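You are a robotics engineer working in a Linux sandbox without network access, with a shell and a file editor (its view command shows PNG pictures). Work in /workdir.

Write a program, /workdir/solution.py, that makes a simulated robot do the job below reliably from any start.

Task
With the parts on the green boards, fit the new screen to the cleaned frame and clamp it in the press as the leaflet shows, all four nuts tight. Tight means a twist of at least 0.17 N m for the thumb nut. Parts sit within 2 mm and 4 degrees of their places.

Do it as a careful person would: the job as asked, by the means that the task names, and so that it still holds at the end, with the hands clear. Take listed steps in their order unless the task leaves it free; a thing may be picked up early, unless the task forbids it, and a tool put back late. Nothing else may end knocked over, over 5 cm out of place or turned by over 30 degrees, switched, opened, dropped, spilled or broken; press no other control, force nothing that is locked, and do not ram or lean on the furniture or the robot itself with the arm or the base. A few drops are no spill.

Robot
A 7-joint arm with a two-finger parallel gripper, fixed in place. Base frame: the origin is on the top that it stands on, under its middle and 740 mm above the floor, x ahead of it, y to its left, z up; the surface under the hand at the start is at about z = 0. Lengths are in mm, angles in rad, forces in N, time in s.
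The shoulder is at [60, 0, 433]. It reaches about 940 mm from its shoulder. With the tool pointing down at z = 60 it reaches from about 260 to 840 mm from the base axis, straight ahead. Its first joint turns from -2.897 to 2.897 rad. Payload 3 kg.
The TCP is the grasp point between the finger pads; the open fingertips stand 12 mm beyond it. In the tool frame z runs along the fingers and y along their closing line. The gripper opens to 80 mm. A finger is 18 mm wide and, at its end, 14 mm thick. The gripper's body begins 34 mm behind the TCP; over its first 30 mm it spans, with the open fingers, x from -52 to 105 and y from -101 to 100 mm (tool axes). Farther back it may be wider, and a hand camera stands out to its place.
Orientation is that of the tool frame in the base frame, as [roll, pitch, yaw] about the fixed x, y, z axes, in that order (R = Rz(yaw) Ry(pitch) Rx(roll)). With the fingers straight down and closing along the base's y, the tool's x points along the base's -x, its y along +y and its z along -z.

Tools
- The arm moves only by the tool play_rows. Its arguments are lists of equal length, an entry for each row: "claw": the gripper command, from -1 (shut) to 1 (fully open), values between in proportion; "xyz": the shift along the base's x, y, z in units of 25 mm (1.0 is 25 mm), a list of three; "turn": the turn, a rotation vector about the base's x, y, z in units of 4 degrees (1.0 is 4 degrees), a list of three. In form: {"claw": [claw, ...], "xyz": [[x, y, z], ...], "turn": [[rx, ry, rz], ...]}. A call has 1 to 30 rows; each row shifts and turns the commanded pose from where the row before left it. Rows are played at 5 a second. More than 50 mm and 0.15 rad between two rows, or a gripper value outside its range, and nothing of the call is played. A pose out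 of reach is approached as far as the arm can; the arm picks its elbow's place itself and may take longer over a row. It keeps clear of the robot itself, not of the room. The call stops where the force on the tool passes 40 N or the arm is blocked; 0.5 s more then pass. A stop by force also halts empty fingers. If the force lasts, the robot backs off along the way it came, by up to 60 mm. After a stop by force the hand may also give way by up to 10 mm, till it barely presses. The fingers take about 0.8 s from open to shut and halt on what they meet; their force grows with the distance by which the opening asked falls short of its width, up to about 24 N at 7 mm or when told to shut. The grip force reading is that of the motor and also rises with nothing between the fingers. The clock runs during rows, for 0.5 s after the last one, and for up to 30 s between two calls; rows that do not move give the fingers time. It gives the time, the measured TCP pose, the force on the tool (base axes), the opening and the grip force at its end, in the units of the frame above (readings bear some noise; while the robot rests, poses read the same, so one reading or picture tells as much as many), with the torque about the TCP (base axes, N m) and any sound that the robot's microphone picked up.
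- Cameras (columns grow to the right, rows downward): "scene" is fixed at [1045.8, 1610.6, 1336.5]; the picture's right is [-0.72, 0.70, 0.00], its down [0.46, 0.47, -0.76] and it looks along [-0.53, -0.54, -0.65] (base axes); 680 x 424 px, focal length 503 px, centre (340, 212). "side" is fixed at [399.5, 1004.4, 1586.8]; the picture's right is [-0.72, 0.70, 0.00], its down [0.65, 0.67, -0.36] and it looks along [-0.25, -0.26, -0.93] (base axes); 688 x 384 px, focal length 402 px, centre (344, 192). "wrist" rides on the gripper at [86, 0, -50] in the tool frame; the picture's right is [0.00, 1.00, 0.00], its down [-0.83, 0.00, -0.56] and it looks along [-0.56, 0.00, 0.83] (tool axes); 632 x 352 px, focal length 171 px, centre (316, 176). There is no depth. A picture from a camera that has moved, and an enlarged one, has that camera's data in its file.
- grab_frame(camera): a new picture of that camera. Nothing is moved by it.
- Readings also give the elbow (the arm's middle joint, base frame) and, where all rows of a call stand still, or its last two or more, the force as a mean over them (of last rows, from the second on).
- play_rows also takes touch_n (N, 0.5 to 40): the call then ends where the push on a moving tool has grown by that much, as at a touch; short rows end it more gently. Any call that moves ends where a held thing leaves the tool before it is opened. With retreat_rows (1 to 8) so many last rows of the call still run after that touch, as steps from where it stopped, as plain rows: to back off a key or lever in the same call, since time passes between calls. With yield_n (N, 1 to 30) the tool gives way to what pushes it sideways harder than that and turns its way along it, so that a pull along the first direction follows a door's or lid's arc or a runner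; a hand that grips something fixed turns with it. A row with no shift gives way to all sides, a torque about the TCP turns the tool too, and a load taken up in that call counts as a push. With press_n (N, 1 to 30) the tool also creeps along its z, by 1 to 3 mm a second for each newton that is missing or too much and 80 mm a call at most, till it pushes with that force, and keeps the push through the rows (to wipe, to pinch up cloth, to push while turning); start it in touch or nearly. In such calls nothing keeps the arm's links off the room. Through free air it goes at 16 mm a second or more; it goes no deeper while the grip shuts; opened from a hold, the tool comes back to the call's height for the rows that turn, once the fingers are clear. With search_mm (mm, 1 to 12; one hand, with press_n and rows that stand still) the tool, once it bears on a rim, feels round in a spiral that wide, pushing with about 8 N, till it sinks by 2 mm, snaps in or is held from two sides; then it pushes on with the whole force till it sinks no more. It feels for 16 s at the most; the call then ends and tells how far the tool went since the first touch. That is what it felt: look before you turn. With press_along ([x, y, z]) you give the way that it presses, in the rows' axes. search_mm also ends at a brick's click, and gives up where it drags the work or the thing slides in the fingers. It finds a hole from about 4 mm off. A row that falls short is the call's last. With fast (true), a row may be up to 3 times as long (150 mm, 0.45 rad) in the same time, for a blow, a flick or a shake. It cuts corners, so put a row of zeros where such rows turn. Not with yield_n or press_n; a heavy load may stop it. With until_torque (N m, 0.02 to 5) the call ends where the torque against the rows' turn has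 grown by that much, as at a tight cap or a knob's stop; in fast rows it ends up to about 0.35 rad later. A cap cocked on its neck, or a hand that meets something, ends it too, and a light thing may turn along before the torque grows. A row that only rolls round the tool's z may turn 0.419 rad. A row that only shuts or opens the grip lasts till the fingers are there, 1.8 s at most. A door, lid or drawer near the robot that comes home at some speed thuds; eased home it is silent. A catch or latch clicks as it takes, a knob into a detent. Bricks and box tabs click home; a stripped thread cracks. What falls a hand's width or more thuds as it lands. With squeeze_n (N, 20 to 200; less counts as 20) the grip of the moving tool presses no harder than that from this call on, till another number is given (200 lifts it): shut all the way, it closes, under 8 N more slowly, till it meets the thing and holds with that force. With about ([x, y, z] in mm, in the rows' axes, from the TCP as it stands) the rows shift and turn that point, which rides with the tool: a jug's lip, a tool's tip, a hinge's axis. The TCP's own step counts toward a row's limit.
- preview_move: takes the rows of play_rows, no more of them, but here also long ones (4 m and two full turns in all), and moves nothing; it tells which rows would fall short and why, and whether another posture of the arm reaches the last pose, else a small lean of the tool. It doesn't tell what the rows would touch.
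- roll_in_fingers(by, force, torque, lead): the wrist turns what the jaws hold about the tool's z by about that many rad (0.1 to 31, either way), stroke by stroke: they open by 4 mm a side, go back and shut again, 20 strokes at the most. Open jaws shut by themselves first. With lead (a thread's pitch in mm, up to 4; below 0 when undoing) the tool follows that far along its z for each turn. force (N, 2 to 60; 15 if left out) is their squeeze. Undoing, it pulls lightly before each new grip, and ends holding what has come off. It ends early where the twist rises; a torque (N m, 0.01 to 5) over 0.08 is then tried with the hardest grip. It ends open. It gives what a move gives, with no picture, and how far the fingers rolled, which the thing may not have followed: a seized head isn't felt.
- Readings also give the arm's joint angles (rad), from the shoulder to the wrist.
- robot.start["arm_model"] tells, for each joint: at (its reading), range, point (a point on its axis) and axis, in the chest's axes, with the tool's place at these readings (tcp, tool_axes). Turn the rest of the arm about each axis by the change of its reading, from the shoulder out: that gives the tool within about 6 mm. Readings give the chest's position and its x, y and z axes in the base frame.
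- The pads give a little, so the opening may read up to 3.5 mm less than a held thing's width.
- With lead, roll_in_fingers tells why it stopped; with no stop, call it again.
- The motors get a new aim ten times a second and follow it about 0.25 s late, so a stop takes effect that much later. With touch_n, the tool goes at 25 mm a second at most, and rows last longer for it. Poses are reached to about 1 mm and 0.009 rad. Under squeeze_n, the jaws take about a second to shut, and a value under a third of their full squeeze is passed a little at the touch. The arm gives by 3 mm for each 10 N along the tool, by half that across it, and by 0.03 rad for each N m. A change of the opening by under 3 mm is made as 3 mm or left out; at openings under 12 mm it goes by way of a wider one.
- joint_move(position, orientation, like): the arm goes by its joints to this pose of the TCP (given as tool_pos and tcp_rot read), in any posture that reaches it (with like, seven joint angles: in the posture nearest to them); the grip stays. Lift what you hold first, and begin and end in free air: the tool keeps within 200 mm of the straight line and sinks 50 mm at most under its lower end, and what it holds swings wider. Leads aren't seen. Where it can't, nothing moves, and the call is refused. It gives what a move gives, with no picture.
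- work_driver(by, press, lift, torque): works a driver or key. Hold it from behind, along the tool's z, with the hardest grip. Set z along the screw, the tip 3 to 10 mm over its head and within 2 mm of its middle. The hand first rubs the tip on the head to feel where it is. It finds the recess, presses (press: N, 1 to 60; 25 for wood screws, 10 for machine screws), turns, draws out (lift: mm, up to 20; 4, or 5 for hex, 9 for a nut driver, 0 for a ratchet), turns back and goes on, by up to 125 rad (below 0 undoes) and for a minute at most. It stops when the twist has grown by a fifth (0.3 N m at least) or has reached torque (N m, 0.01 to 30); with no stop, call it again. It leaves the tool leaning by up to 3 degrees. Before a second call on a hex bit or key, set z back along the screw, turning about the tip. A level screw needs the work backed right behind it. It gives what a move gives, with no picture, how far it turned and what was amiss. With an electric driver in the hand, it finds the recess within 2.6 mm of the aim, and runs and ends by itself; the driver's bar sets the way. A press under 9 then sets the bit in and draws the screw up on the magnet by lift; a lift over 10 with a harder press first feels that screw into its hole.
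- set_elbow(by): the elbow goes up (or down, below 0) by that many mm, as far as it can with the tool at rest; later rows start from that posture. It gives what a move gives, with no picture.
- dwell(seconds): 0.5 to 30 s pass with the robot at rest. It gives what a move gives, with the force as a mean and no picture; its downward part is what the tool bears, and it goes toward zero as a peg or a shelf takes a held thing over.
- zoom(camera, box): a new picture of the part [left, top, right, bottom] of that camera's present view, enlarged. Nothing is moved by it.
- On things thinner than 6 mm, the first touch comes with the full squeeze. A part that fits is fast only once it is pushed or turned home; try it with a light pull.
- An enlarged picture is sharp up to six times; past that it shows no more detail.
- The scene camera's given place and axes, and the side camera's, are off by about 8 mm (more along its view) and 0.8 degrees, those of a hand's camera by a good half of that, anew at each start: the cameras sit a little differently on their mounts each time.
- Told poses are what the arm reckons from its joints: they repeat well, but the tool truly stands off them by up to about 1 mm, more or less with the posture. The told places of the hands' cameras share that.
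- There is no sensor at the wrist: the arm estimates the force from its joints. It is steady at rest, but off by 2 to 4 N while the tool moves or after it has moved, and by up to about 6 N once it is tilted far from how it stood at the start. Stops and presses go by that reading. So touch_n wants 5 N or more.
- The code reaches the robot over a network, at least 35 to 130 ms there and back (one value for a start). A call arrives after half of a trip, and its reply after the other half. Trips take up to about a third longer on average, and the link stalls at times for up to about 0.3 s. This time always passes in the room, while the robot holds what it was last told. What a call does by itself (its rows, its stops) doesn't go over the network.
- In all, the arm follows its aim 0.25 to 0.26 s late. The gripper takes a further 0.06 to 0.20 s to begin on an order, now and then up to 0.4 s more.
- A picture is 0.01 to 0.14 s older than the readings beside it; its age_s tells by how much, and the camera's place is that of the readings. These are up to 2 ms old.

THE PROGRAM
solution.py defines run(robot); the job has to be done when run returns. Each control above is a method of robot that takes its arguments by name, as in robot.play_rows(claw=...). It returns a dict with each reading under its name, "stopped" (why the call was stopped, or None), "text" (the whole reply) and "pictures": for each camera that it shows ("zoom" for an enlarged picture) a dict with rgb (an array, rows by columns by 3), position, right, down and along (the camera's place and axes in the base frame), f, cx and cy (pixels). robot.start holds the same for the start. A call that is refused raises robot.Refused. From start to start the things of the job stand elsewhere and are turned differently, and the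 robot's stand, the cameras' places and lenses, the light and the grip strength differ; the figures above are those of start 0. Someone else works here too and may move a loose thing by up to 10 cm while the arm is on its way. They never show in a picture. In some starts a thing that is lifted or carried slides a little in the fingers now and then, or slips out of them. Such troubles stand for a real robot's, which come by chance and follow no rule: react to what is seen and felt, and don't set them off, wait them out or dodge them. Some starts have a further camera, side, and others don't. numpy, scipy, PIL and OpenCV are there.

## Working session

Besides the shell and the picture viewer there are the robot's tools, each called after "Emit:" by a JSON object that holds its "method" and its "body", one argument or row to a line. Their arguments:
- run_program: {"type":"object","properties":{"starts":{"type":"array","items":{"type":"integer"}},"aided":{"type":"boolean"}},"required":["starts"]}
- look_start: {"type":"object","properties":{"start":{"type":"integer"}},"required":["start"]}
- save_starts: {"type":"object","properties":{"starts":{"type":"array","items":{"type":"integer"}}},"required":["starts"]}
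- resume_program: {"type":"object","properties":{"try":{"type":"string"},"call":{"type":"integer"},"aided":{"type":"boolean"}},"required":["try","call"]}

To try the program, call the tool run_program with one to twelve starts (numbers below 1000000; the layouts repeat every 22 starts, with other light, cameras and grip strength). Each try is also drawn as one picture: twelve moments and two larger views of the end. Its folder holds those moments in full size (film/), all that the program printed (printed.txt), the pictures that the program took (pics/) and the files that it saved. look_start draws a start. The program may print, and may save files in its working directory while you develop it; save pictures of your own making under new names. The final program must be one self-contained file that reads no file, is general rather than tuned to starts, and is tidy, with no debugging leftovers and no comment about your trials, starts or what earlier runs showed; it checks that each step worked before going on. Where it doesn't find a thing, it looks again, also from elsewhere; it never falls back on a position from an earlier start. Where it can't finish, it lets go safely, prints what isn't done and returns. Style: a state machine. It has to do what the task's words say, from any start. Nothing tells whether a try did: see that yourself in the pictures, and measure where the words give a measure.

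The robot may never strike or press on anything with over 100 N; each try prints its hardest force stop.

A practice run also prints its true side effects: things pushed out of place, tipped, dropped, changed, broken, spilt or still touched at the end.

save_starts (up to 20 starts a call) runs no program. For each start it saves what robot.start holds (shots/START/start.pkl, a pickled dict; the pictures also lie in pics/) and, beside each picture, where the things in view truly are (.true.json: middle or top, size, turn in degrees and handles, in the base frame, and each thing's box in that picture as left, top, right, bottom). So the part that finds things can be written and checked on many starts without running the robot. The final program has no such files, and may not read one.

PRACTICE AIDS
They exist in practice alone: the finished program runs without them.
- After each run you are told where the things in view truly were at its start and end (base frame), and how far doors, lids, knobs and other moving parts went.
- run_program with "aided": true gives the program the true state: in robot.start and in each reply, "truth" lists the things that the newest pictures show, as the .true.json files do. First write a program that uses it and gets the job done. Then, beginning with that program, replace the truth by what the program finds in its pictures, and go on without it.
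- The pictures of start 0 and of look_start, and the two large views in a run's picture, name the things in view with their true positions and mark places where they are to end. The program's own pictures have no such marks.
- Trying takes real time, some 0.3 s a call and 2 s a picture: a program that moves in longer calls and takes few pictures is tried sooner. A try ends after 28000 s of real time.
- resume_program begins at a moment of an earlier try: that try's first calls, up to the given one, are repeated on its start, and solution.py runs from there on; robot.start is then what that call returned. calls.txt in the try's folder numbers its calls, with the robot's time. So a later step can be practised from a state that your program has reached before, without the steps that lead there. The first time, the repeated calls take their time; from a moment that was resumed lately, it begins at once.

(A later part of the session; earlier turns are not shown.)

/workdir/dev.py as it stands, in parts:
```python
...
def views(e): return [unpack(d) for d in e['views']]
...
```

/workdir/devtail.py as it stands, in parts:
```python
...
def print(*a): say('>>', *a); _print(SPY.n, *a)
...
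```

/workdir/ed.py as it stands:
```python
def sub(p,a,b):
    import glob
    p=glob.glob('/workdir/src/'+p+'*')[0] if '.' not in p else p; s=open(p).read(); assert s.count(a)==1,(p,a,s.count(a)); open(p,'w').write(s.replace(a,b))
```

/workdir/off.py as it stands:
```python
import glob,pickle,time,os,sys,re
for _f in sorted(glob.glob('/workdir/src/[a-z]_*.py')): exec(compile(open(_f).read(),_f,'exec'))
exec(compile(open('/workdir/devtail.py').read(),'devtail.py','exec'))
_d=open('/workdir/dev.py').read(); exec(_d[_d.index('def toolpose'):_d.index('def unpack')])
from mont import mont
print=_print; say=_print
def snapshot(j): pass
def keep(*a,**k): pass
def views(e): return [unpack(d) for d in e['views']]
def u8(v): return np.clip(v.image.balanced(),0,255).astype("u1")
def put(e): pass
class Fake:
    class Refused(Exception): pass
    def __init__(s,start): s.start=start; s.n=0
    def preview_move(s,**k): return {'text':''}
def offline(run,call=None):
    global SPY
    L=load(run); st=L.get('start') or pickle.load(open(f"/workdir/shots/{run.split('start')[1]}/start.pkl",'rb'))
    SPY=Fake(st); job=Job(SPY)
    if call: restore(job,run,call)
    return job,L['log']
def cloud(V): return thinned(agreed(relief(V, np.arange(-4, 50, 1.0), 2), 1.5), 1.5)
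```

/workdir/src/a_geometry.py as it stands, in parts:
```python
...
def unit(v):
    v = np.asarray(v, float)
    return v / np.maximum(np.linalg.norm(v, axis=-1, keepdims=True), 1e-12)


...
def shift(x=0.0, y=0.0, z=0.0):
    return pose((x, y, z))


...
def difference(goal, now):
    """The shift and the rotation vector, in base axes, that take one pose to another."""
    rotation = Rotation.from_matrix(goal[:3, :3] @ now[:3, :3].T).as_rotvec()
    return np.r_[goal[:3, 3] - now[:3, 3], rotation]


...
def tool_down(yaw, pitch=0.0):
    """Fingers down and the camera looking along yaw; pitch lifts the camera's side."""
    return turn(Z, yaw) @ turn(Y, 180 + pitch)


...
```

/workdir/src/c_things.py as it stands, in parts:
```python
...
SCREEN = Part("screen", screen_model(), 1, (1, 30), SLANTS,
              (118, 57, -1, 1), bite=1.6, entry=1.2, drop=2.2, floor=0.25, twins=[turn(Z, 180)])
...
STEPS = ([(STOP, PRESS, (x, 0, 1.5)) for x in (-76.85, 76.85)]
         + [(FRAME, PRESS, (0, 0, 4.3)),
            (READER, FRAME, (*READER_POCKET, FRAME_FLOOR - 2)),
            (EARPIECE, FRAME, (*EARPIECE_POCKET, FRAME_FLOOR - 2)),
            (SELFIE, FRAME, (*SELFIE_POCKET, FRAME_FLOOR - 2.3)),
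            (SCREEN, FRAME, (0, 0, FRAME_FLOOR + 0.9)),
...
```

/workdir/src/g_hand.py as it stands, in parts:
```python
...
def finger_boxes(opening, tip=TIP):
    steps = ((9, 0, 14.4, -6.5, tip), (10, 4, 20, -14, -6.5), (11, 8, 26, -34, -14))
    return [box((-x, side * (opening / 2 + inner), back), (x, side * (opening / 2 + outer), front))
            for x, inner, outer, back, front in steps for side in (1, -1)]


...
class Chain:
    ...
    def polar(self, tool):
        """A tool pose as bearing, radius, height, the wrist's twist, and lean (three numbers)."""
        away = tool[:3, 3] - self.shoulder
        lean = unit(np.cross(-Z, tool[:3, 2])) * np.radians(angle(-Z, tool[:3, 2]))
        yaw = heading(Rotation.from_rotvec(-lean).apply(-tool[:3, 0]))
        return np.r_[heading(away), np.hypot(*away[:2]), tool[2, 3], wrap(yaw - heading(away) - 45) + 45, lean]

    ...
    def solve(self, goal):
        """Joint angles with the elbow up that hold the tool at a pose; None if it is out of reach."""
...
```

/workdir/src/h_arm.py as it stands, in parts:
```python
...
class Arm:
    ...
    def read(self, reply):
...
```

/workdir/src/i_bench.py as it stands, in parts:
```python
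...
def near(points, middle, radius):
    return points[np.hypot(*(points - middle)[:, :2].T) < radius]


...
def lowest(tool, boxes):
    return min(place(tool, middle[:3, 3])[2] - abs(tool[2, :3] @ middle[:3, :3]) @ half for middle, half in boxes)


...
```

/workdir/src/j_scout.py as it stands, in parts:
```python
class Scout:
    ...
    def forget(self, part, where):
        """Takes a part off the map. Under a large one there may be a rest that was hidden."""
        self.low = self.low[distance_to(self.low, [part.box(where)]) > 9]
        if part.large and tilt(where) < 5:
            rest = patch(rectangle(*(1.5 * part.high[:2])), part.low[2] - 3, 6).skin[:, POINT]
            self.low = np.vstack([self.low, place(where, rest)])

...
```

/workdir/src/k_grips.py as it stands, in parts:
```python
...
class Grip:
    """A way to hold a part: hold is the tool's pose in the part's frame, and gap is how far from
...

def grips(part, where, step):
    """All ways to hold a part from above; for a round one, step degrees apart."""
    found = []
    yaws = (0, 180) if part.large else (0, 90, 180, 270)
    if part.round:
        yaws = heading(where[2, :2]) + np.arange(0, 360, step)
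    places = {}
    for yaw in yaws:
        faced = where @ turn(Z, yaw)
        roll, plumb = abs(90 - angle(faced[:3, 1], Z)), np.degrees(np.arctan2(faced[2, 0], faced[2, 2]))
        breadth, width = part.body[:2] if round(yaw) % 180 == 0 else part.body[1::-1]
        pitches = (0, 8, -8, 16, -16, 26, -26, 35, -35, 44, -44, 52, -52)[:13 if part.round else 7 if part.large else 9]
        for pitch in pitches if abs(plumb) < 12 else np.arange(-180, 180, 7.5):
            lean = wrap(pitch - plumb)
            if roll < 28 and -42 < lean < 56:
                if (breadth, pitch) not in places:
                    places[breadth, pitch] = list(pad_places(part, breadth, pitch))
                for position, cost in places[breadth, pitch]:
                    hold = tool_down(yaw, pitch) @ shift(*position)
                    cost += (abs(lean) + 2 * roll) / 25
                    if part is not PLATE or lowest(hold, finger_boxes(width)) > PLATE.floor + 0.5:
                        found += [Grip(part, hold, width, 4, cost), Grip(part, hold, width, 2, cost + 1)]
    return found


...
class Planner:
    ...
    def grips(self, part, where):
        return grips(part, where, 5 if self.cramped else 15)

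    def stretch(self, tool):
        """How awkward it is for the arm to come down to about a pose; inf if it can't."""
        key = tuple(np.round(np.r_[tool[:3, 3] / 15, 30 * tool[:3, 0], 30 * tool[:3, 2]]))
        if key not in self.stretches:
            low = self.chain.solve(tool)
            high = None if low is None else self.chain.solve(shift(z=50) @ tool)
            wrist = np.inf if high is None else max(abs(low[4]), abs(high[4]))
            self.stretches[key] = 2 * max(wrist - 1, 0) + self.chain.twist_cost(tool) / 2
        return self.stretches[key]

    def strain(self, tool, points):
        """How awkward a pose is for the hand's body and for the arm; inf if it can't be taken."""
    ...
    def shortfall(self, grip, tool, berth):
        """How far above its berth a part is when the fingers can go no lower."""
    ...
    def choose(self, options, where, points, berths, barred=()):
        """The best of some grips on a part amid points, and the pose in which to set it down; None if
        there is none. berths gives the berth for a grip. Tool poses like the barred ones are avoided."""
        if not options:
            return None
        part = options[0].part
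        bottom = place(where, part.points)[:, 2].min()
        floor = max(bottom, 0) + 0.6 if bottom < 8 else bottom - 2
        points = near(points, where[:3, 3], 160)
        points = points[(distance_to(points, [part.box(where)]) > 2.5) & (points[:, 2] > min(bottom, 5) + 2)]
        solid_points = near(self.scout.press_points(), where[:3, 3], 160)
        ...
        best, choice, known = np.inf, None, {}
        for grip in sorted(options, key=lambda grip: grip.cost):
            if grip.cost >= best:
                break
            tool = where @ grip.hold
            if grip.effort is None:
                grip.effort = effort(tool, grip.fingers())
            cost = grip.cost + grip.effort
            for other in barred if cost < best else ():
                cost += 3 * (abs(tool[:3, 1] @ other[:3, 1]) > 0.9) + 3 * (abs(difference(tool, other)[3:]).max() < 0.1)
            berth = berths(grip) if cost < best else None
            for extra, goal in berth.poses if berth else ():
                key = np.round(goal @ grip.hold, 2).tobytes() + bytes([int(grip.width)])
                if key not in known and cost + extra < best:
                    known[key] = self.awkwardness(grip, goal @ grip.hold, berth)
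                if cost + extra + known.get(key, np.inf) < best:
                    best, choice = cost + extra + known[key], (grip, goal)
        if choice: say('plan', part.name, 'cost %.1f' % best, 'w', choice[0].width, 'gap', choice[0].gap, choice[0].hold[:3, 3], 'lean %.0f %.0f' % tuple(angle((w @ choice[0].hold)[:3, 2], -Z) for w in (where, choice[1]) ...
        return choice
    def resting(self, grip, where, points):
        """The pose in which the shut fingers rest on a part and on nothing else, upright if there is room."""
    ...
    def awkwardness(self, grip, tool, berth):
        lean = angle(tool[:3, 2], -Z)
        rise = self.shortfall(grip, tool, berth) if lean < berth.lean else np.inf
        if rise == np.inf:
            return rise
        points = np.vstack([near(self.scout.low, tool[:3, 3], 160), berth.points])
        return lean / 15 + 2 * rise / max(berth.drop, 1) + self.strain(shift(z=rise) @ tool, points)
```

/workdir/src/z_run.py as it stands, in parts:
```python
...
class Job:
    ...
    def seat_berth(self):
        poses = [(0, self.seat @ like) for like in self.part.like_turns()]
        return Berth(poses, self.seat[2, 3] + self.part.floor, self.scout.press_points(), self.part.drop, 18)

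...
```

```bash
cd /workdir && sed -n 150,190p src/c_things.py && cat > q8.py <<'EOF'
exec(open('t.py').read().split("if __name__")[0])
job,L=offline('055_start122',445)
e=L[33]
V=views(e); where=e['where']; job.part=SCREEN; job.where=where
job.seat=job.scout.frame@shift(*STEPS[len(job.scout.fitted)][2])
job.scout.forget(SCREEN,where)
job.points=pts=np.vstack([cloud(V),job.scout.low])
P=job.planner; P.cramped=True
berth=job.seat_berth()
for yaw in (0,180):
  for pitch in (0,4,-4,8,-8,12,-12,16,-16):
    for offset in (20,32,38,44,50,-20,-32,-38,-44,-50):
        for depth in (12,):
            face=None
            hold=tool_down(yaw,pitch)@shift(offset,0,0)
            # sink until lowest finger is 0.6 under the screen's bottom
            z=lowest(hold,finger_boxes(57)); hold=hold@shift(z=(z+0.6)/np.cos(np.radians(pitch)))
            g=Grip(SCREEN,hold,57,4,0); T=where@hold
            P.stretches={}
            s=P.stretch(T)
            if s<np.inf:
                out=[]
                for c,goal in berth.poses:
                    tool=goal@g.hold
                    out.append((round(P.shortfall(g,tool,berth),1), round(P.awkwardness(g,tool,berth),1)))
                print(yaw,pitch,offset,job.arm.chain.polar(T)[:4].round(),job.arm.chain.solve(T).round(2),round(s,1),round(P.strain(T,near(pts,where[:3,3],160)),1),out)
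EOF
time python q8.py
```

```text
PRESS, PRESS_POINTS = press_model(), press_points()
SLANTS, TUMBLES = leans((X, Y), (8, -8)), leans((X, Y), (25, 50, 90)) + [turn(X, 180)]
STOP = Part("end stop", stop_model(), 2, YELLOW, leans([Y], (25, 70, 135, 180)) + leans([X], (15, 90)),
            (16, 50, -1.1, 8.5), bite=7, entry=7, drop=3, floor=-1.4, rests=(0, 50, 90), twins=rolls(Y, (90, 180, 270), 3.7))
FRAME = Part("frame", frame_model(), 1, (5, 30), SLANTS,
             (120, 60, -4, FRAME_RIM), bite=4.5, entry=10, drop=0, floor=-4.2, twins=[turn(Z, 180)])
READER = Part("fingerprint reader", lens_model(10.9, 11.9, 5.9, 2.1, ORANGE), 2, ORANGE, TUMBLES,
              (11, 12, -1.8, 2), bite=2.3, entry=4, drop=3.5, floor=2, rests=(0, 90), twins=[turn(Z, 90), turn(X, 180)])
EARPIECE = Part("earpiece", earpiece_model(), 2, (-1, 30), TUMBLES, (7, 13, -1.9, 1.9), bite=2.2, entry=4, drop=6, floor=2,
                rests=(0, 90), twins=[turn(X, 180)], home=board(7, 13, -2, 5))
SELFIE = Part("selfie camera", lens_model(8.7, 8.7, 6.5, 2.45, PALE), 4, (-1, 30), TUMBLES, (9, 9, -1.8, 2),
              bite=2.4, entry=4, drop=4.5, floor=2.3, rests=(0, 90), twins=[turn(X, 180)], home=board(9, 9, -2, 5))
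SCREEN = Part("screen", screen_model(), 1, (1, 30), SLANTS,
              (118, 57, -1, 1), bite=1.6, entry=1.2, drop=2.2, floor=0.25, twins=[turn(Z, 180)])
PAD, SQUEEZED_PAD = (Part("pad", solid(rectangle(126, width, 6), -2.4, 3.2, 4, RED), 2, RED, SLANTS,
                          (112, width, -3.2, 3.2), bite=4.5, entry=0, drop=0, floor=-3.4) for width in (52, 49.8))
SLEEVE = Part("sleeve", sleeve_model(), 0, (9, 32), leans([Y], (25, 50, 70, 90)),
              (14, 14, -8, 8), bite=8, entry=33, drop=5, floor=-8, rests=(0, 90))
PLATE = Part("plate", plate_model(), 2, (26, 62), SLANTS, (22, 22, -7, 15.2), bite=16, entry=17, drop=0, floor=-7)
NUT = Part("thumb nut", nut_model(), 0, YELLOW, leans([Y], (20, 43, 65, 90, 135, 180)),
           (24.5, 24.5, -3.5, 7.5), bite=9, entry=9, drop=0, floor=-7.5, rests=(0, 90), twins=rolls(Y, [180], 2))

# The leaflet's steps: each part, what it is placed by (the press or the frame), and its seat there.
CROSSWISE = [STUDS[i] for i in (0, 2, 1, 3)]
STEPS = ([(STOP, PRESS, (x, 0, 1.5)) for x in (-76.85, 76.85)]
         + [(FRAME, PRESS, (0, 0, 4.3)),
            (READER, FRAME, (*READER_POCKET, FRAME_FLOOR - 2)),
            (EARPIECE, FRAME, (*EARPIECE_POCKET, FRAME_FLOOR - 2)),
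            (SELFIE, FRAME, (*SELFIE_POCKET, FRAME_FLOOR - 2.3)),
            (SCREEN, FRAME, (0, 0, FRAME_FLOOR + 0.9)),
            (PAD, FRAME, (0, 0, FRAME_FLOOR + 5.3))]
         + [(SLEEVE, PRESS, (*stud, 8)) for stud in STUDS]
         + [(PLATE, PRESS, (0, 0, 31))]
         + [(NUT, PRESS, (*stud, 31.5)) for stud in CROSSWISE])
0 0 50 [ 36.0 774.0  27.0   0.0] [ 0.6  1.5 -0.0  0.7  0.0  1.0 -0.0] 0.0 0.0 [(inf, inf)]
0 -4 38 [ 36.0 785.0  27.0   0.0] [ 0.6  1.5 -0.0  0.7  0.0  0.9 -0.0] 0.0 0.0 [(inf, inf)]
0 -4 44 [ 36.0 779.0  27.0   0.0] [ 0.6  1.4 -0.0  0.8  0.0  0.8 -0.0] 0.0 0.0 [(inf, inf)]
0 -4 50 [ 36.0 773.0  27.0   0.0] [ 0.6  1.4 -0.0  0.9  0.0  0.8 -0.0] 0.0 0.0 [(inf, inf)]
0 -8 32 [ 36.0 790.0  28.0   0.0] [ 0.6  1.4 -0.0  0.8  0.0  0.7 -0.0] 0.0 0.0 [(np.float64(1.1), np.float64(1.6))]
0 -8 38 [ 36.0 784.0  28.0   0.0] [ 0.6  1.4 -0.0  0.9  0.0  0.7 -0.0] 0.0 0.0 [(inf, inf)]
0 -8 44 [ 36.0 778.0  28.0   0.0] [ 0.6  1.3 -0.0  1.0  0.0  0.7 -0.0] 0.0 0.0 [(inf, inf)]
0 -8 50 [ 36.0 772.0  28.0   0.0] [ 0.6  1.3 -0.0  1.1  0.0  0.6 -0.0] 0.0 0.0 [(inf, inf)]
0 -12 20 [ 36.0 801.0  28.0   0.0] [ 0.6  1.4 -0.0  0.8  0.0  0.7 -0.0] 0.0 0.0 [(np.float64(1.1), np.float64(1.8))]
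0 -12 32 [ 36.0 789.0  28.0   0.0] [ 0.6  1.4 -0.0  1.0  0.0  0.6 -0.0] 0.0 0.0 [(np.float64(1.6), np.float64(2.3))]
0 -12 38 [ 36.0 783.0  28.0   0.0] [ 0.6  1.3  0.0  1.1  0.0  0.6 -0.0] 0.0 0.0 [(inf, inf)]
0 -12 44 [ 36.0 777.0  28.0   0.0] [ 0.6  1.3  0.0  1.1  0.0  0.5 -0.0] 0.0 0.0 [(inf, inf)]
0 -12 50 [ 36.0 770.0  28.0   0.0] [ 0.6  1.3  0.0  1.1  0.0  0.5 -0.0] 0.0 0.0 [(inf, inf)]
0 -16 20 [ 36.0 800.0  29.0   0.0] [ 0.6  1.4  0.0  1.0  0.0  0.5 -0.0] 0.0 0.0 [(np.float64(1.1), np.float64(2.1))]
0 -16 32 [ 36.0 787.0  29.0   0.0] [ 0.6  1.3  0.0  1.1  0.0  0.5 -0.0] 0.0 0.0 [(inf, inf)]
0 -16 38 [ 36.0 781.0  29.0   0.0] [ 0.6  1.3  0.0  1.1  0.0  0.4 -0.0] 0.0 0.0 [(inf, inf)]
0 -16 44 [ 36.0 775.0  29.0   0.0] [ 0.6  1.3  0.0  1.2  0.0  0.4 -0.0] 0.0 0.0 [(inf, inf)]
0 -16 50 [ 36.0 768.0  29.0   0.0] [ 0.6  1.2  0.0  1.2  0.0  0.4 -0.0] 0.0 0.0 [(inf, inf)]
180 0 -50 [ 36.0 774.0  27.0 180.0] [ 0.6  1.5 -0.0  0.7  0.0  1.0 -3.1] 1.5 1.5 [(inf, inf)]
180 4 -38 [ 36.0 785.0  27.0 180.0] [ 0.6  1.5 -0.0  0.7  0.0  0.9 -3.1] 1.5 1.5 [(inf, inf)]
180 4 -44 [ 36.0 779.0  27.0 180.0] [ 0.6  1.4 -0.0  0.8  0.0  0.8 -3.1] 1.5 1.5 [(inf, inf)]
180 4 -50 [ 36.0 773.0  27.0 180.0] [ 0.6  1.4 -0.0  0.9  0.0  0.8 -3.1] 1.5 1.5 [(inf, inf)]
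180 8 -32 [ 36.0 790.0  28.0 180.0] [ 0.6  1.4 -0.0  0.8  0.0  0.8 -3.1] 1.5 1.5 [(np.float64(1.1), np.float64(3.7))]
180 8 -38 [ 36.0 784.0  28.0 180.0] [ 0.6  1.4 -0.0  0.9  0.0  0.7 -3.1] 1.5 1.5 [(inf, inf)]
180 8 -44 [ 36.0 778.0  28.0 180.0] [ 0.6  1.3 -0.0  1.0  0.0  0.7 -3.1] 1.5 1.5 [(inf, inf)]
180 8 -50 [ 36.0 772.0  28.0 180.0] [ 0.6  1.3 -0.0  1.1  0.0  0.6 -3.1] 1.5 1.5 [(inf, inf)]
180 12 -20 [ 36.0 801.0  28.0 180.0] [ 0.6  1.4 -0.0  0.8  0.0  0.7 -3.1] 1.5 1.5 [(np.float64(1.1), np.float64(3.9))]
180 12 -32 [ 36.0 789.0  28.0 180.0] [ 0.6  1.4 -0.0  1.0  0.0  0.6 -3.1] 1.5 1.5 [(np.float64(1.6), np.float64(4.4))]
180 12 -38 [ 36.0 783.0  28.0 180.0] [ 0.6  1.3 -0.0  1.1  0.0  0.6 -3.1] 1.5 1.5 [(inf, inf)]
180 12 -44 [ 36.0 777.0  28.0 180.0] [ 0.6  1.3 -0.0  1.1  0.0  0.5 -3.1] 1.5 1.5 [(inf, inf)]
180 12 -50 [ 36.0 770.0  28.0 180.0] [ 0.6  1.3  0.0  1.1  0.0  0.5 -3.1] 1.5 1.5 [(inf, inf)]
180 16 -20 [ 36.0 800.0  29.0 180.0] [ 0.6  1.4 -0.0  1.0  0.0  0.5 -3.1] 1.5 1.5 [(np.float64(1.1), np.float64(4.2))]
180 16 -32 [ 36.0 787.0  29.0 180.0] [ 0.6  1.3  0.0  1.1  0.0  0.5 -3.1] 1.5 1.5 [(inf, inf)]
180 16 -38 [ 36.0 781.0  29.0 180.0] [ 0.6  1.3  0.0  1.1  0.0  0.4 -3.1] 1.5 1.5 [(inf, inf)]
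180 16 -44 [ 36.0 775.0  29.0 180.0] [ 0.6  1.3  0.0  1.2  0.0  0.4 -3.1] 1.5 1.5 [(inf, inf)]
180 16 -50 [ 36.0 768.0  29.0 180.0] [ 0.6  1.2  0.0  1.2  0.0  0.4 -3.1] 1.5 1.5 [(inf, inf)]
real	0m23.927s
user	0m23.343s
sys	0m0.506s
```

```bash
cd /workdir && cat src/m_hands.py && sed -n 1,130p src/g_hand.py
```

```text
# ----------------------------------------------------------------------------------------------
# Handling parts.
# ----------------------------------------------------------------------------------------------

class Hands:
    """Takes parts up, sets them down, presses them home, and screws nuts on."""

    SEEN_TIP = 9.2
    REACHES = (2, 1.5, 1, 0.8, 0.6, 0.4)
    CORNERS = ((50, 16.5), (-50, -16.5))
    TORQUE = 0.28

    def __init__(self, scout, planner):
        self.scout, self.planner, self.arm, self.camera = scout, planner, scout.arm, scout.camera

    def fingers(self, tool):
        """The boxes by which the fingers hide things."""
        return [(tool @ middle, half) for middle, half in finger_boxes(self.arm.opening, self.SEEN_TIP)]

    def look_again(self, part, where, limit):
        """The pose of a part at a known height, from the hand's present place. It must be near where it was seen."""
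        view, boxes = self.camera.shoot(place(where, 1.3 * part.points)), self.fingers(self.arm.tool)
        seen, _ = fit(part.model, where, [view], (limit, *self.REACHES), (3, 3, 0.05, 0.002, 0.002, 0.05), boxes)
        belief = credence(part, seen, [view], boxes)
        say('  pre', difference(seen, where)[[0, 1, 5]] * (1, 1, 57.3), 'belief %.2f' % belief, truth_of(part, seen))  #D
        keep('pre ' + part.name, [view], where=seen)  #D
        if belief < 0.18 or np.linalg.norm((seen - where)[:3, 3]) > limit:
            raise Trouble(f"the {part.name} isn't where it was")
        return seen

    def gauge(self, grip, where, points):
        """Learns the height of a thin part by touching its top, and gives its pose. A height far from
        the one that was seen is taken to be that of something else."""
        arm, hover, resting = self.arm, self.arm.tool, self.planner.resting(grip, where, points)
        arm.set_opening(0)
        arm.move(shift(z=5) @ resting)
        height = arm.sound(resting)
        say('  gauge %.2f' % height, 'lean %.0f' % angle(resting[:3, 2], -Z), truth_of(grip.part, where))  #D
        arm.move(hover)
        arm.set_opening(grip.width + 2 * grip.gap)
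        return self.look_again(grip.part, shift(z=height * (abs(height) < 2.5)) @ where, 2.5)

    def reach_for(self, grip, where):
        """Goes down until a part is between the open fingers."""
        arm, tool = self.arm, where @ grip.hold
        depth = TIP - place(inverse(grip.hold), grip.part.points)[:, 2].min()
        tips = [(x, 0, TIP) for x in (-9, 9)]
        above = tool @ shift(z=-min(depth, 2 * grip.part.bite) - 2.5)
        if arm.feel(above, 5, 8) and np.linalg.norm((arm.tool - above)[:3, 3]) > 2:
            raise Trouble(f"something is in the way beside the {grip.part.name}")
        arm.settle(above, tips, grip.gap / 5, 4, 1)
        if not arm.feel(tool, 1.5):
            arm.settle(tool, tips, 0.7, 8 if grip.part.thin else 3, 0.3)
        say('  at', place(inverse(tool), arm.tool[:3, 3]), arm.force)  #D
        if place(inverse(arm.tool), tool[:3, 3])[2] > 0.45 * grip.part.bite:
            raise Trouble(f"the fingers didn't get down beside the {grip.part.name}")

    def shut_on(self, grip, where):
        arm = self.arm
        arm.set_opening(0)
        say('  shut', arm.opening, place(inverse(where @ grip.hold), arm.tool[:3, 3]), arm.force)  #D
        if not max(min(*grip.part.body[:2], grip.width) - 4.5, 4) < arm.opening < grip.width + 1.5:
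            raise Trouble(f"the fingers didn't shut on the {grip.part.name}")
        offset = place(inverse(where @ grip.hold), arm.tool[:3, 3]) * (1, 0, 1)
        grip.hold, arm.holding = grip.hold @ shift(*offset), True

    def regard(self, grip):
        """Measures how the part sits in the fingers, in which it may have slid. Gives the picture."""
        part, held = SQUEEZED_PAD if grip.part is PAD else grip.part, inverse(grip.hold)
        view = self.camera.shoot(place(self.arm.tool @ held, 1.5 * part.points))
        back = self.camera.mount[:3, 3] - held[:3, 3]
        frame = shift(*held[:3, 3]) @ turn(Y, np.degrees(np.arctan2(back[0], back[2])))
        local, start, boxes = view.within(self.arm.tool @ frame), inverse(frame) @ held, self.fingers(inverse(frame))
        if not part.tiny:
            start = self.slid(part, start, local, boxes)
        seen, share = fit(part.model, start, [local], self.REACHES, (1, 0.5, 0.15, 0.01, 0.03, 0.01), boxes)
        say('  hand', difference(frame @ seen, held) * S6, 'share %.2f' % share, truth_of(part, self.arm.tool @ frame @ seen))  #D
        keep('hand ' + part.name, [view], where=self.arm.tool @ frame @ seen, hold=grip.hold, opening=self.arm.opening, mount=self.camera.mount)  #D
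        if share < 0.15:
            raise Trouble(f"the {part.name} has shifted in the fingers")
        grip.hold = inverse(frame @ seen)
        return view

    def slid(self, part, held, view, boxes):
        """The pose to which a held part has slid between the pads, if it clearly has. The view is
        told in a frame whose z points to the camera and whose y is the fingers' closing line."""
        step, span = np.clip(part.radius / 25, 0.5, 2), min(part.radius / 2, 14)
        turns = [lean @ held for lean in leans([Y], range(-24, 25, 6))]
        guesses = [held] + [guess for _, guess in search(part.model, [view], np.eye(4), turns, (span, step, span), step, 2)]
        fits = [fit(part.model, guess, [view], self.REACHES, (3, 0.5, 3, 0.05, 0.2, 0.02), boxes) for guess in guesses]
        beliefs = [share * (share + credence(part, where, [view], boxes)) for where, share in fits]
        best = fits[np.argmax(beliefs) if max(beliefs) > 1.4 * beliefs[0] else 0][0]
        slide = difference(best, held)
        say('  slide', slide * S6, np.round(100 * np.array(beliefs)).astype(int))  #D
        return best if np.linalg.norm(slide[:3]) > 1.7 or abs(slide[4]) > 0.06 else held

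    def sight(self, view, grip, seat):
        """A seat in the frame, put right by a picture that shows the frame behind the held part."""
        frame = self.scout.frame
        boxes = self.fingers(self.arm.tool) + [(self.arm.tool @ middle, half) for middle, half in grip.load()]
        seen, share = fit(FRAME.model, frame, [view], self.REACHES, (3, 3, 0.02, 0.001, 0.001, 0.01), boxes)
        say('  sight', difference(inverse(frame) @ seen, np.eye(4))[[0, 1, 5]] * (1, 1, 57.3), '%.2f' % share)  #D
        return seen @ inverse(frame) @ seat if share > 0.3 else seat

    def miss(self, grip, goal):
        """How far the held part is from a pose."""
        return (self.arm.tool @ inverse(grip.hold) - goal)[:3, 3]

    def aim(self, grip, goal, height):
        """Brings the held part exactly over a pose."""
        part = grip.part
        ends = place(inverse(grip.hold), [part.low, np.r_[part.high[:2], part.low[2]]])
        self.arm.settle(shift(z=height) @ goal @ grip.hold, ends, 0.35, 10)

    def set_down(self, grip, goal):
        """Carries the part to a place on the bench and lowers it until it lands."""
        try:
            self.scout.travel(shift(z=10) @ goal @ grip.hold, grip.load())
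            self.arm.feel(shift(z=-2) @ goal @ grip.hold, 1.0, 6.0)
            say('  down', self.miss(grip, goal), self.arm.force)  #D
            if self.miss(grip, goal)[2] > 7:
                raise Obstructed("something lies there")
        except Obstructed:
            self.scout.note_obstacle(goal[:3, 3])
            raise

    def insert(self, grip, planned, berth):
        """Carries the part to its seat and lowers it as far as the fingers can go."""
        arm, part = self.arm, grip.part
        self.scout.travel(shift(z=part.entry + 7) @ planned @ grip.hold, grip.load())
        for attempt in range(4):
            view = self.regard(grip)
            seat = self.sight(view, grip, planned) if part.thin else planned
            if angle((seat @ grip.hold)[:3, 2], -Z) > berth.lean + 4:
                raise Trouble(f"the {part.name} has turned in the fingers")
            least = part.entry - 2 if part is NUT else min(self.planner.shortfall(grip, seat @ grip.hold, berth), part.drop)
            self.aim(grip, seat, max(part.entry, least) + 1.5)
            say('  above', difference(inverse(seat) @ arm.tool @ inverse(grip.hold), np.eye(4)) * S6, 'least %.1f' % least)  #D
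            arm.feel(shift(z=least - 1) @ seat @ grip.hold, 1.5 if part.entry > 12 else 0.7, 6.0)
            say('  down', arm.reply['stopped'] is not None, difference(inverse(seat) @ arm.tool @ inverse(grip.hold), np.eye(4)) * S6, arm.force)  #D
            if self.miss(grip, seat)[2] > least + 1.3 and not part.thin:
                arm.press(10, 10, search_mm=2.5)
                say('  search', difference(inverse(seat) @ arm.tool @ inverse(grip.hold), np.eye(4)) * S6, arm.force)  #D
            miss = self.miss(grip, seat)
            drifted = part.thin and np.hypot(*miss[:2]) > 0.7 + 0.2 * attempt
            if miss[2] < max(least, part.entry * part.thin) + 1.5 and not drifted:
                if part is STOP:
                    arm.press(12)
                return
            arm.rise(part.entry + 7 - miss[2], 15)
        raise Obstructed(f"the {part.name} doesn't go into its place")

    def let_go(self):
        arm = self.arm
        arm.set_opening(arm.opening + 2 * PLAY + 1.5)
        arm.move(arm.tool @ shift(z=-15), stride=8)

    def land_thumb(self, point, level):
        """Sets the shut fingers down over a point in the frame, clear of its rim. Gives the pose
        that they would have on a level above its floor, and how far above that they have landed."""
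        spot = self.scout.frame @ shift(*np.clip(point, *self.CORNERS[::-1]), FRAME_FLOOR + level + TIP)
        tools = [spot @ tool_down(yaw) for yaw in (90, -90)]
        points = self.scout.press_points()
        tool = min(tools, key=lambda tool: self.planner.strain(tool, points) + angle(tool[:3, 0], self.arm.tool[:3, 0]) / 100)
        self.scout.travel(shift(z=9) @ tool, opening=0)
        self.arm.settle(shift(z=9) @ tool, [(0, 0, TIP)], 1.0, 3, 2)
        height = self.arm.sound(tool)
        say('  thumb', point, '%.2f' % height)  #D
        return tool, height

    def gauge_frame(self):
        """The frame's pose, with the height and the slope that the fingers feel on its floor."""
        heights = []
        for corner in self.CORNERS:
            heights.append(self.land_thumb(corner, 0)[1])
            self.arm.rise(10)
        across = np.r_[np.subtract(*self.CORNERS), 0]
        slope = np.degrees((heights[0] - heights[1]) / np.linalg.norm(across))
        return self.scout.frame @ shift(z=np.mean(heights)) @ turn(np.cross(across, Z), slope)

    def press_home(self, part, seat):
        """Presses a thin part into its place with the shut fingers. Tells whether it lies flush then."""
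        middle = place(inverse(self.scout.frame), seat[:3, 3])
        level, flush = max(middle[2] + part.high[2] - FRAME_FLOOR, 0), True
        for point in self.CORNERS if part.large else [middle[:2]]:
            tool, height = self.land_thumb(point, level)
            for force in (9, 12, 15):
                if 0.6 < height < 4.8:
                    height = (self.arm.press(force, 10, search_mm=3) - tool)[2, 3]
                    say('  rub', force, '%.2f' % height, self.arm.reply['text'].split('\n')[-1][:150])  #D
            flush &= height <= 0.6
            self.arm.rise(10)
        return flush

    def run_down(self):
        """Rolls the nut between the fingers until it meets the plate, and winds the wrist back."""
        arm = self.arm
        arm.holding = False
        for _ in range(3):
            stopped = arm.read(arm.robot.roll_in_fingers(by=31, force=15, torque=self.TORQUE, lead=1.0))
            say('  roll', arm.tool[:3, 3], arm.opening, [l for l in arm.reply['text'].split('\n') if l.startswith(('fingers', 'stro', 'stopp'))], arm.joints)  #D
            if stopped:
                break
        arm.set_opening(NUT.body[1] + 12)
        arm.play([np.r_[0, 0, 1.3, 0, 0, max(arm.joints[6] + 0.5, 0) / 18]] * 18)

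    def wrench(self):
        """Turns the nut with the full squeeze, and tells whether it is tight.

        A loose nut follows the fingers. A tight one stands still and forces them apart as they ride over
        the corners of its rim, which takes about 0.25 N m; that is clearer than the arm's estimate of the twist.
        """
        arm, passed = self.arm, 0
        arm.set_opening(0)
        narrowest = arm.opening
        if abs(narrowest - NUT.body[1]) > 4.5:
            raise Trouble("the fingers didn't shut on the nut")
        trace = [(arm.opening, arm.reply['ft_torque'][2])]  #D
        for _ in range(20):
            if passed == 2 or arm.play([np.r_[0, 0, 0, 0, 0, -np.radians(3.75)]] * 2):
                break
            trace.append((arm.opening, arm.reply['ft_torque'][2]))  #D
            if arm.opening > narrowest + 0.75:
                passed, narrowest = passed + 1, arm.opening
            narrowest = min(narrowest, arm.opening)
        say('  wrench', passed, ' '.join('%.1f/%d' % (o % 10, 100 * t) for o, t in trace))  #D
        arm.set_opening(NUT.body[1] + 10)
        arm.move(arm.tool @ shift(z=-15), stride=8)
        return passed == 2


# ----------------------------------------------------------------------------------------------
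# The robot's own shape and reach.
# ----------------------------------------------------------------------------------------------

TIP = 12.0
HAND_BOXES = [box((-32, -101, -110), (32, 101, -34)), box((-53, -35, -90), (-32, 35, -44)),
              box((32, -30, -100), (97, 30, -48)), box((97, -30, -100), (112, 30, -60)),
              box((-62, -62, -300), (62, 62, -110))]


def finger_boxes(opening, tip=TIP):
    steps = ((9, 0, 14.4, -6.5, tip), (10, 4, 20, -14, -6.5), (11, 8, 26, -34, -14))
    return [box((-x, side * (opening / 2 + inner), back), (x, side * (opening / 2 + outer), front))
            for x, inner, outer, back, front in steps for side in (1, -1)]


def finger_model(opening):
    """The edges of the fingers that the wrist camera sees, in the tool's frame."""
    lines = (((9.0, 9.39, -5.5), (9.0, 9.39, 8.2), Y, -1), ((8.87, 14.29, -5.5), (8.87, 14.29, 8.2), Y, 0),
             ((9.0, 1.5, 9.17), (9.0, 8.4, 9.17), Z, -1), ((-8.0, 1.5, -6.22), (-8.0, 7.0, -6.22), -Z, -1),
             ((9.2, 17.0, -8.63), (10.24, 23.51, -20.0), Y, 0))
    model = Model()
    for start, end, outward, contrast in lines:
        model += edge_model(np.linspace(start, end, 12), unit(np.subtract(end, start)), X, X, outward, 0, contrast)
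    model += skin_model(np.linspace((9, 3, -4), (9, 7, 7), 8), X, DARK)
    model = model.at(shift(y=opening / 2))
    return model + model.at(np.diag([1.0, -1, 1, 1]))


class Chain:
    """The arm's kinematics, for telling what is in easy reach."""

    def __init__(self, start):
        model, chest = start["arm_model"], np.array(start["chest position"])
        self.at, self.axes = np.array(model["at"]), unit(model["axis"])
        self.points = np.array(model["point"]) + chest
        self.low, self.high = np.transpose(model["range"])
        self.tool = pose(model["tcp"] + chest, Rotation.from_matrix(np.transpose(model["tool_axes"])).as_matrix())
        self.shoulder = self.points[0]

    def forward(self, joints):
        """The tool's pose and how it moves with each joint."""
        link, points, axes = np.eye(4), [], []
        rotations = Rotation.from_rotvec(self.axes * (joints - self.at)[:, None]).as_matrix()
        for rotation, point, axis in zip(rotations, self.points, self.axes):
            points.append(place(link, point))
            axes.append(link[:3, :3] @ axis)
            link = link @ pose(point - rotation @ point, rotation)
        tool = link @ self.tool
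        return tool, np.c_[np.cross(axes, tool[:3, 3] - points), axes].T

    def polar(self, tool):
        """A tool pose as bearing, radius, height, the wrist's twist, and lean (three numbers)."""
        away = tool[:3, 3] - self.shoulder
        lean = unit(np.cross(-Z, tool[:3, 2])) * np.radians(angle(-Z, tool[:3, 2]))
        yaw = heading(Rotation.from_rotvec(-lean).apply(-tool[:3, 0]))
        return np.r_[heading(away), np.hypot(*away[:2]), tool[2, 3], wrap(yaw - heading(away) - 45) + 45, lean]

    def unpolar(self, values):
        bearing, radius, height, twist = values[:4]
        position = self.shoulder * (1, 1, 0) + place(turn(Z, bearing), (radius, 0, height))
        return nudge(np.r_[position, values[4:]]) @ tool_down(bearing + twist)

    def twist_cost(self, tool):
        """Grows toward the ends of the wrist's turn, where the elbow would swing aside."""
        return max(abs(self.polar(tool)[3] - 45) - 100, 0) / 12

    def cramp(self, tool):
        """Grows toward the base, where the wrist passes through its straight posture."""
        return max(340 - self.polar(tool)[1], 0) / 40

    def solve(self, goal):
        """Joint angles with the elbow up that hold the tool at a pose; None if it is out of reach."""
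        values = self.polar(goal)
        joints = np.array([np.radians(values[0]), 0.5, 0, 2.0, 0, 0.7, -np.radians(values[3])])
        across = place(turn(Z, values[0]), Y)
        in_plane = self.unpolar(np.r_[values[:4], across * (across @ values[4:])])
        weights = np.array([1, 1, 1, 300, 300, 300])
        low, high = self.low + (0.1, 0.1, 0.1, 0.55, 0.1, 0.02, 0.15), self.high - (0.1, 0.1, 0.1, 0.02, 0.1, 0.1, 0.15)
        for target, rounds in ((in_plane, 8), (goal, 30)):
            for _ in range(rounds):
                tool, change = self.forward(joints)
                error, change = difference(target, tool) * weights, change * weights[:, None]
                if np.linalg.norm(error) < 0.5:
                    break
                held = ((joints <= low) | (joints >= high)) * 1e4
                step = np.linalg.solve(change.T @ change + np.diag(50 + held), change.T @ error)
                joints = np.clip(joints + step * min(1, 0.4 / abs(step).max()), low, high)
        return joints if np.linalg.norm(error) < 0.5 else None
```

```bash
cd /workdir && cat > e_.py <<'EOF'
from ed import sub
sub('k_', '''        """How awkward it is for the arm to come down to about a pose; inf if it can't."""
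        key = tuple(np.round(np.r_[tool[:3, 3] / 15, 30 * tool[:3, 0], 30 * tool[:3, 2]]))
''', '''        """How awkward it is for the arm to come down to about a pose; inf if it can't. Far out, millimetres count."""
        cell = 3 if np.hypot(*(tool[:3, 3] - self.chain.shoulder)[:2]) > 760 else 15
        key = (cell, *np.round(np.r_[tool[:3, 3] / cell, 30 * tool[:3, 0], 30 * tool[:3, 2]]))
''')
sub('k_', '''def grips(part, where, step):
    """All ways to hold a part from above; for a round one, step degrees apart."""
''', '''def grips(part, where, fine):
    """All ways to hold a part from above, in coarse or in fine steps."""
''')
sub('k_', "np.arange(0, 360, step)\n    places = {}\n", """np.arange(0, 360, 5 if fine else 15)
    pitches = (0, 8, -8, 16, -16, 26, -26, 35, -35, 44, -44, 52, -52)[:13 if part.round else 7 if part.large else 9]
    pitches += (4, -4, 12, -12) if fine and not part.round else ()
    places = {}
""")
sub('k_', """        pitches = (0, 8, -8, 16, -16, 26, -26, 35, -35, 44, -44, 52, -52)[:13 if part.round else 7 if part.large else 9]
        for pitch in""", "        for pitch in")
sub('k_', "grips(part, where, 5 if self.cramped else 15)", "grips(part, where, self.cramped)")
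sub('k_', """            for other in barred if cost < best else ():
                cost += 3 * (abs(tool[:3, 1] @ other[:3, 1]) > 0.9) + 3 * (abs(difference(tool, other)[3:]).max() < 0.1)
""", """            for count, other in enumerate(barred if cost < best else (), 1):
                alike = abs(tool[:3, 1] @ other[:3, 1]) > 0.9, abs(difference(tool, other)[3:]).max() < 0.1
                cost += 3 * count * sum(alike)
""")
sub('k_', "Tool poses like the barred ones are avoided.", "Tool poses like the barred ones are avoided,\n        the later ones the more.")
EOF
python e_.py && cat > q9.py <<'EOF'
exec(open('t.py').read().split("if __name__")[0])
job,L=offline('055_start122',445)
e=L[33]
V=views(e); where=e['where']; job.part=SCREEN; job.where=where
job.seat=job.scout.frame@shift(*STEPS[len(job.scout.fitted)][2])
job.scout.forget(SCREEN,where)
job.points=pts=np.vstack([cloud(V),job.scout.low])
job.arm.can_follow=lambda *a,**k: True
for d in (0,4,8,14):
    job.where=shift(*(d*unit(where[:3,3]*(1,1,0))))@where
    job.planner.cramped=False; st=job.plan; t=time.time()
    try:
        while st!=job.pick: print(st.__name__); st=st()
        T=job.where@job.grip.hold; R=job.planner.resting(job.grip,job.where,pts)
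        print(d,'direct',job.direct,job.arm.chain.polar(T)[:4],job.arm.chain.solve(T),'rest',job.arm.chain.polar(R),job.arm.chain.solve(R),time.time()-t)
    except Trouble as x: print(d,x)
EOF
time python q9.py
```

```text
plan
plan_direct
plan screen cost 6.3 w 57 gap 4 [-33.9   0.0  11.6] lean 8 8
0 direct True [ 35.7 790.3  26.7   0.1] [ 0.6  1.4 -0.0  0.8  0.0  0.7 -0.0] rest [ 35.7 790.0  29.3   0.1   0.1  -0.1   0.0] [ 0.6  1.4 -0.0  0.9  0.0  0.7 -0.0] 3.1951239109039307
plan
plan_direct
plan screen cost 6.3 w 57 gap 4 [-33.9   0.0  11.6] lean 8 8
4 direct True [ 35.7 794.3  26.7   0.1] [ 0.6  1.5 -0.0  0.8  0.0  0.8 -0.0] rest [ 35.7 794.0  29.3   0.1   0.1  -0.1   0.0] [ 0.6  1.4 -0.0  0.8  0.0  0.8 -0.0] 2.495058536529541
plan
plan_direct
plan screen cost 6.3 w 57 gap 4 [-33.9   0.0  11.6] lean 8 8
8 direct True [ 35.7 798.3  26.7   0.1] [ 0.6  1.5 -0.0  0.7  0.0  0.8 -0.0] rest [ 35.7 798.0  29.3   0.1   0.1  -0.1   0.0] [ 0.6  1.5 -0.0  0.7  0.0  0.8 -0.0] 2.0650534629821777
plan
plan_direct
plan_aside
plan
plan_direct
plan screen cost 8.0 w 57 gap 4 [-35.3   0.0  11.9] lean 12 12
14 direct True [ 35.7 803.0  27.1   0.1] [ 0.6  1.4 -0.0  0.8  0.0  0.7 -0.0] rest [ 35.7 802.5  29.7   0.1   0.1  -0.2   0.0] [ 0.6  1.4 -0.0  0.8  0.0  0.7 -0.0] 4.948664903640747
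real	0m36.050s
user	0m35.674s
sys	0m0.527s
```

```bash
cd /workdir && cat build.sh && ./build.sh final && (python -m pyflakes solution.py 2>&1 | head; python - <<'EOF'
import ast,builtins
s=open('/workdir/solution.py').read(); t=ast.parse(s)
ns={}; exec(compile(s,'solution.py','exec'),ns)
names={n.id for n in ast.walk(t) if isinstance(n,ast.Name) and isinstance(n.ctx,ast.Load)}
stored={n.id for n in ast.walk(t) if isinstance(n,ast.Name) and isinstance(n.ctx,ast.Store)}|{a.arg for n in ast.walk(t) if isinstance(n,ast.arguments) for a in n.args+n.kwonlyargs+[x for x in (n.vararg,n.kwarg) if x]}|{n.name for n in ast.walk(t) if isinstance(n,(ast.FunctionDef,ast.ClassDef,ast.ExceptHandler))}
print('undefined',names-stored-set(ns)-set(dir(builtins)))
print('unused',[n for n in stored-names if n and not any(isinstance(x,ast.Attribute) and x.attr==n for x in ast.walk(t))])
print(len(s.split('\n')),max(map(len,s.split('\n'))))
EOF
); grep -n "#D\|SPY\|say(\|open(\|pickle\|truth" solution.py | head; head -30 solution.py
```

```text
#!/bin/bash
# build.sh [final | file...]
cd /workdir
if [ "$1" = final ]; then cat src/[a-z]_*.py | grep -v '#D$' > solution.py; else cat src/[a-z]_*.py devtail.py "$@" > solution.py; fi
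python3 -m py_compile solution.py && wc -l solution.py
2525 solution.py
python3.13: No module named pyflakes
undefined set()
unused ['_', '__init__', '__add__']
2526 129
"""Fits the new screen to the cleaned frame and clamps it in the press, in the leaflet's order.

All seeing is done with the wrist camera, by fitting models of the things to its pictures. The class
Job at the end is the state machine: it maps the bench, and then for each part it locates it, plans
a grip, picks it up, inserts it and checks it. A part that has slipped or been moved is looked for again.
"""
import copy
import functools
import itertools

import cv2
import numpy as np
from scipy.sparse import coo_matrix
from scipy.sparse.csgraph import connected_components
from scipy.spatial import ConvexHull, cKDTree
from scipy.spatial.transform import Rotation

# ----------------------------------------------------------------------------------------------
# Geometry. Poses are 4 x 4 matrices, lengths are in mm.
# ----------------------------------------------------------------------------------------------

X, Y, Z = np.eye(3)


def unit(v):
    v = np.asarray(v, float)
    return v / np.maximum(np.linalg.norm(v, axis=-1, keepdims=True), 1e-12)


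def pose(position=(0, 0, 0), axes=np.eye(3)):
```

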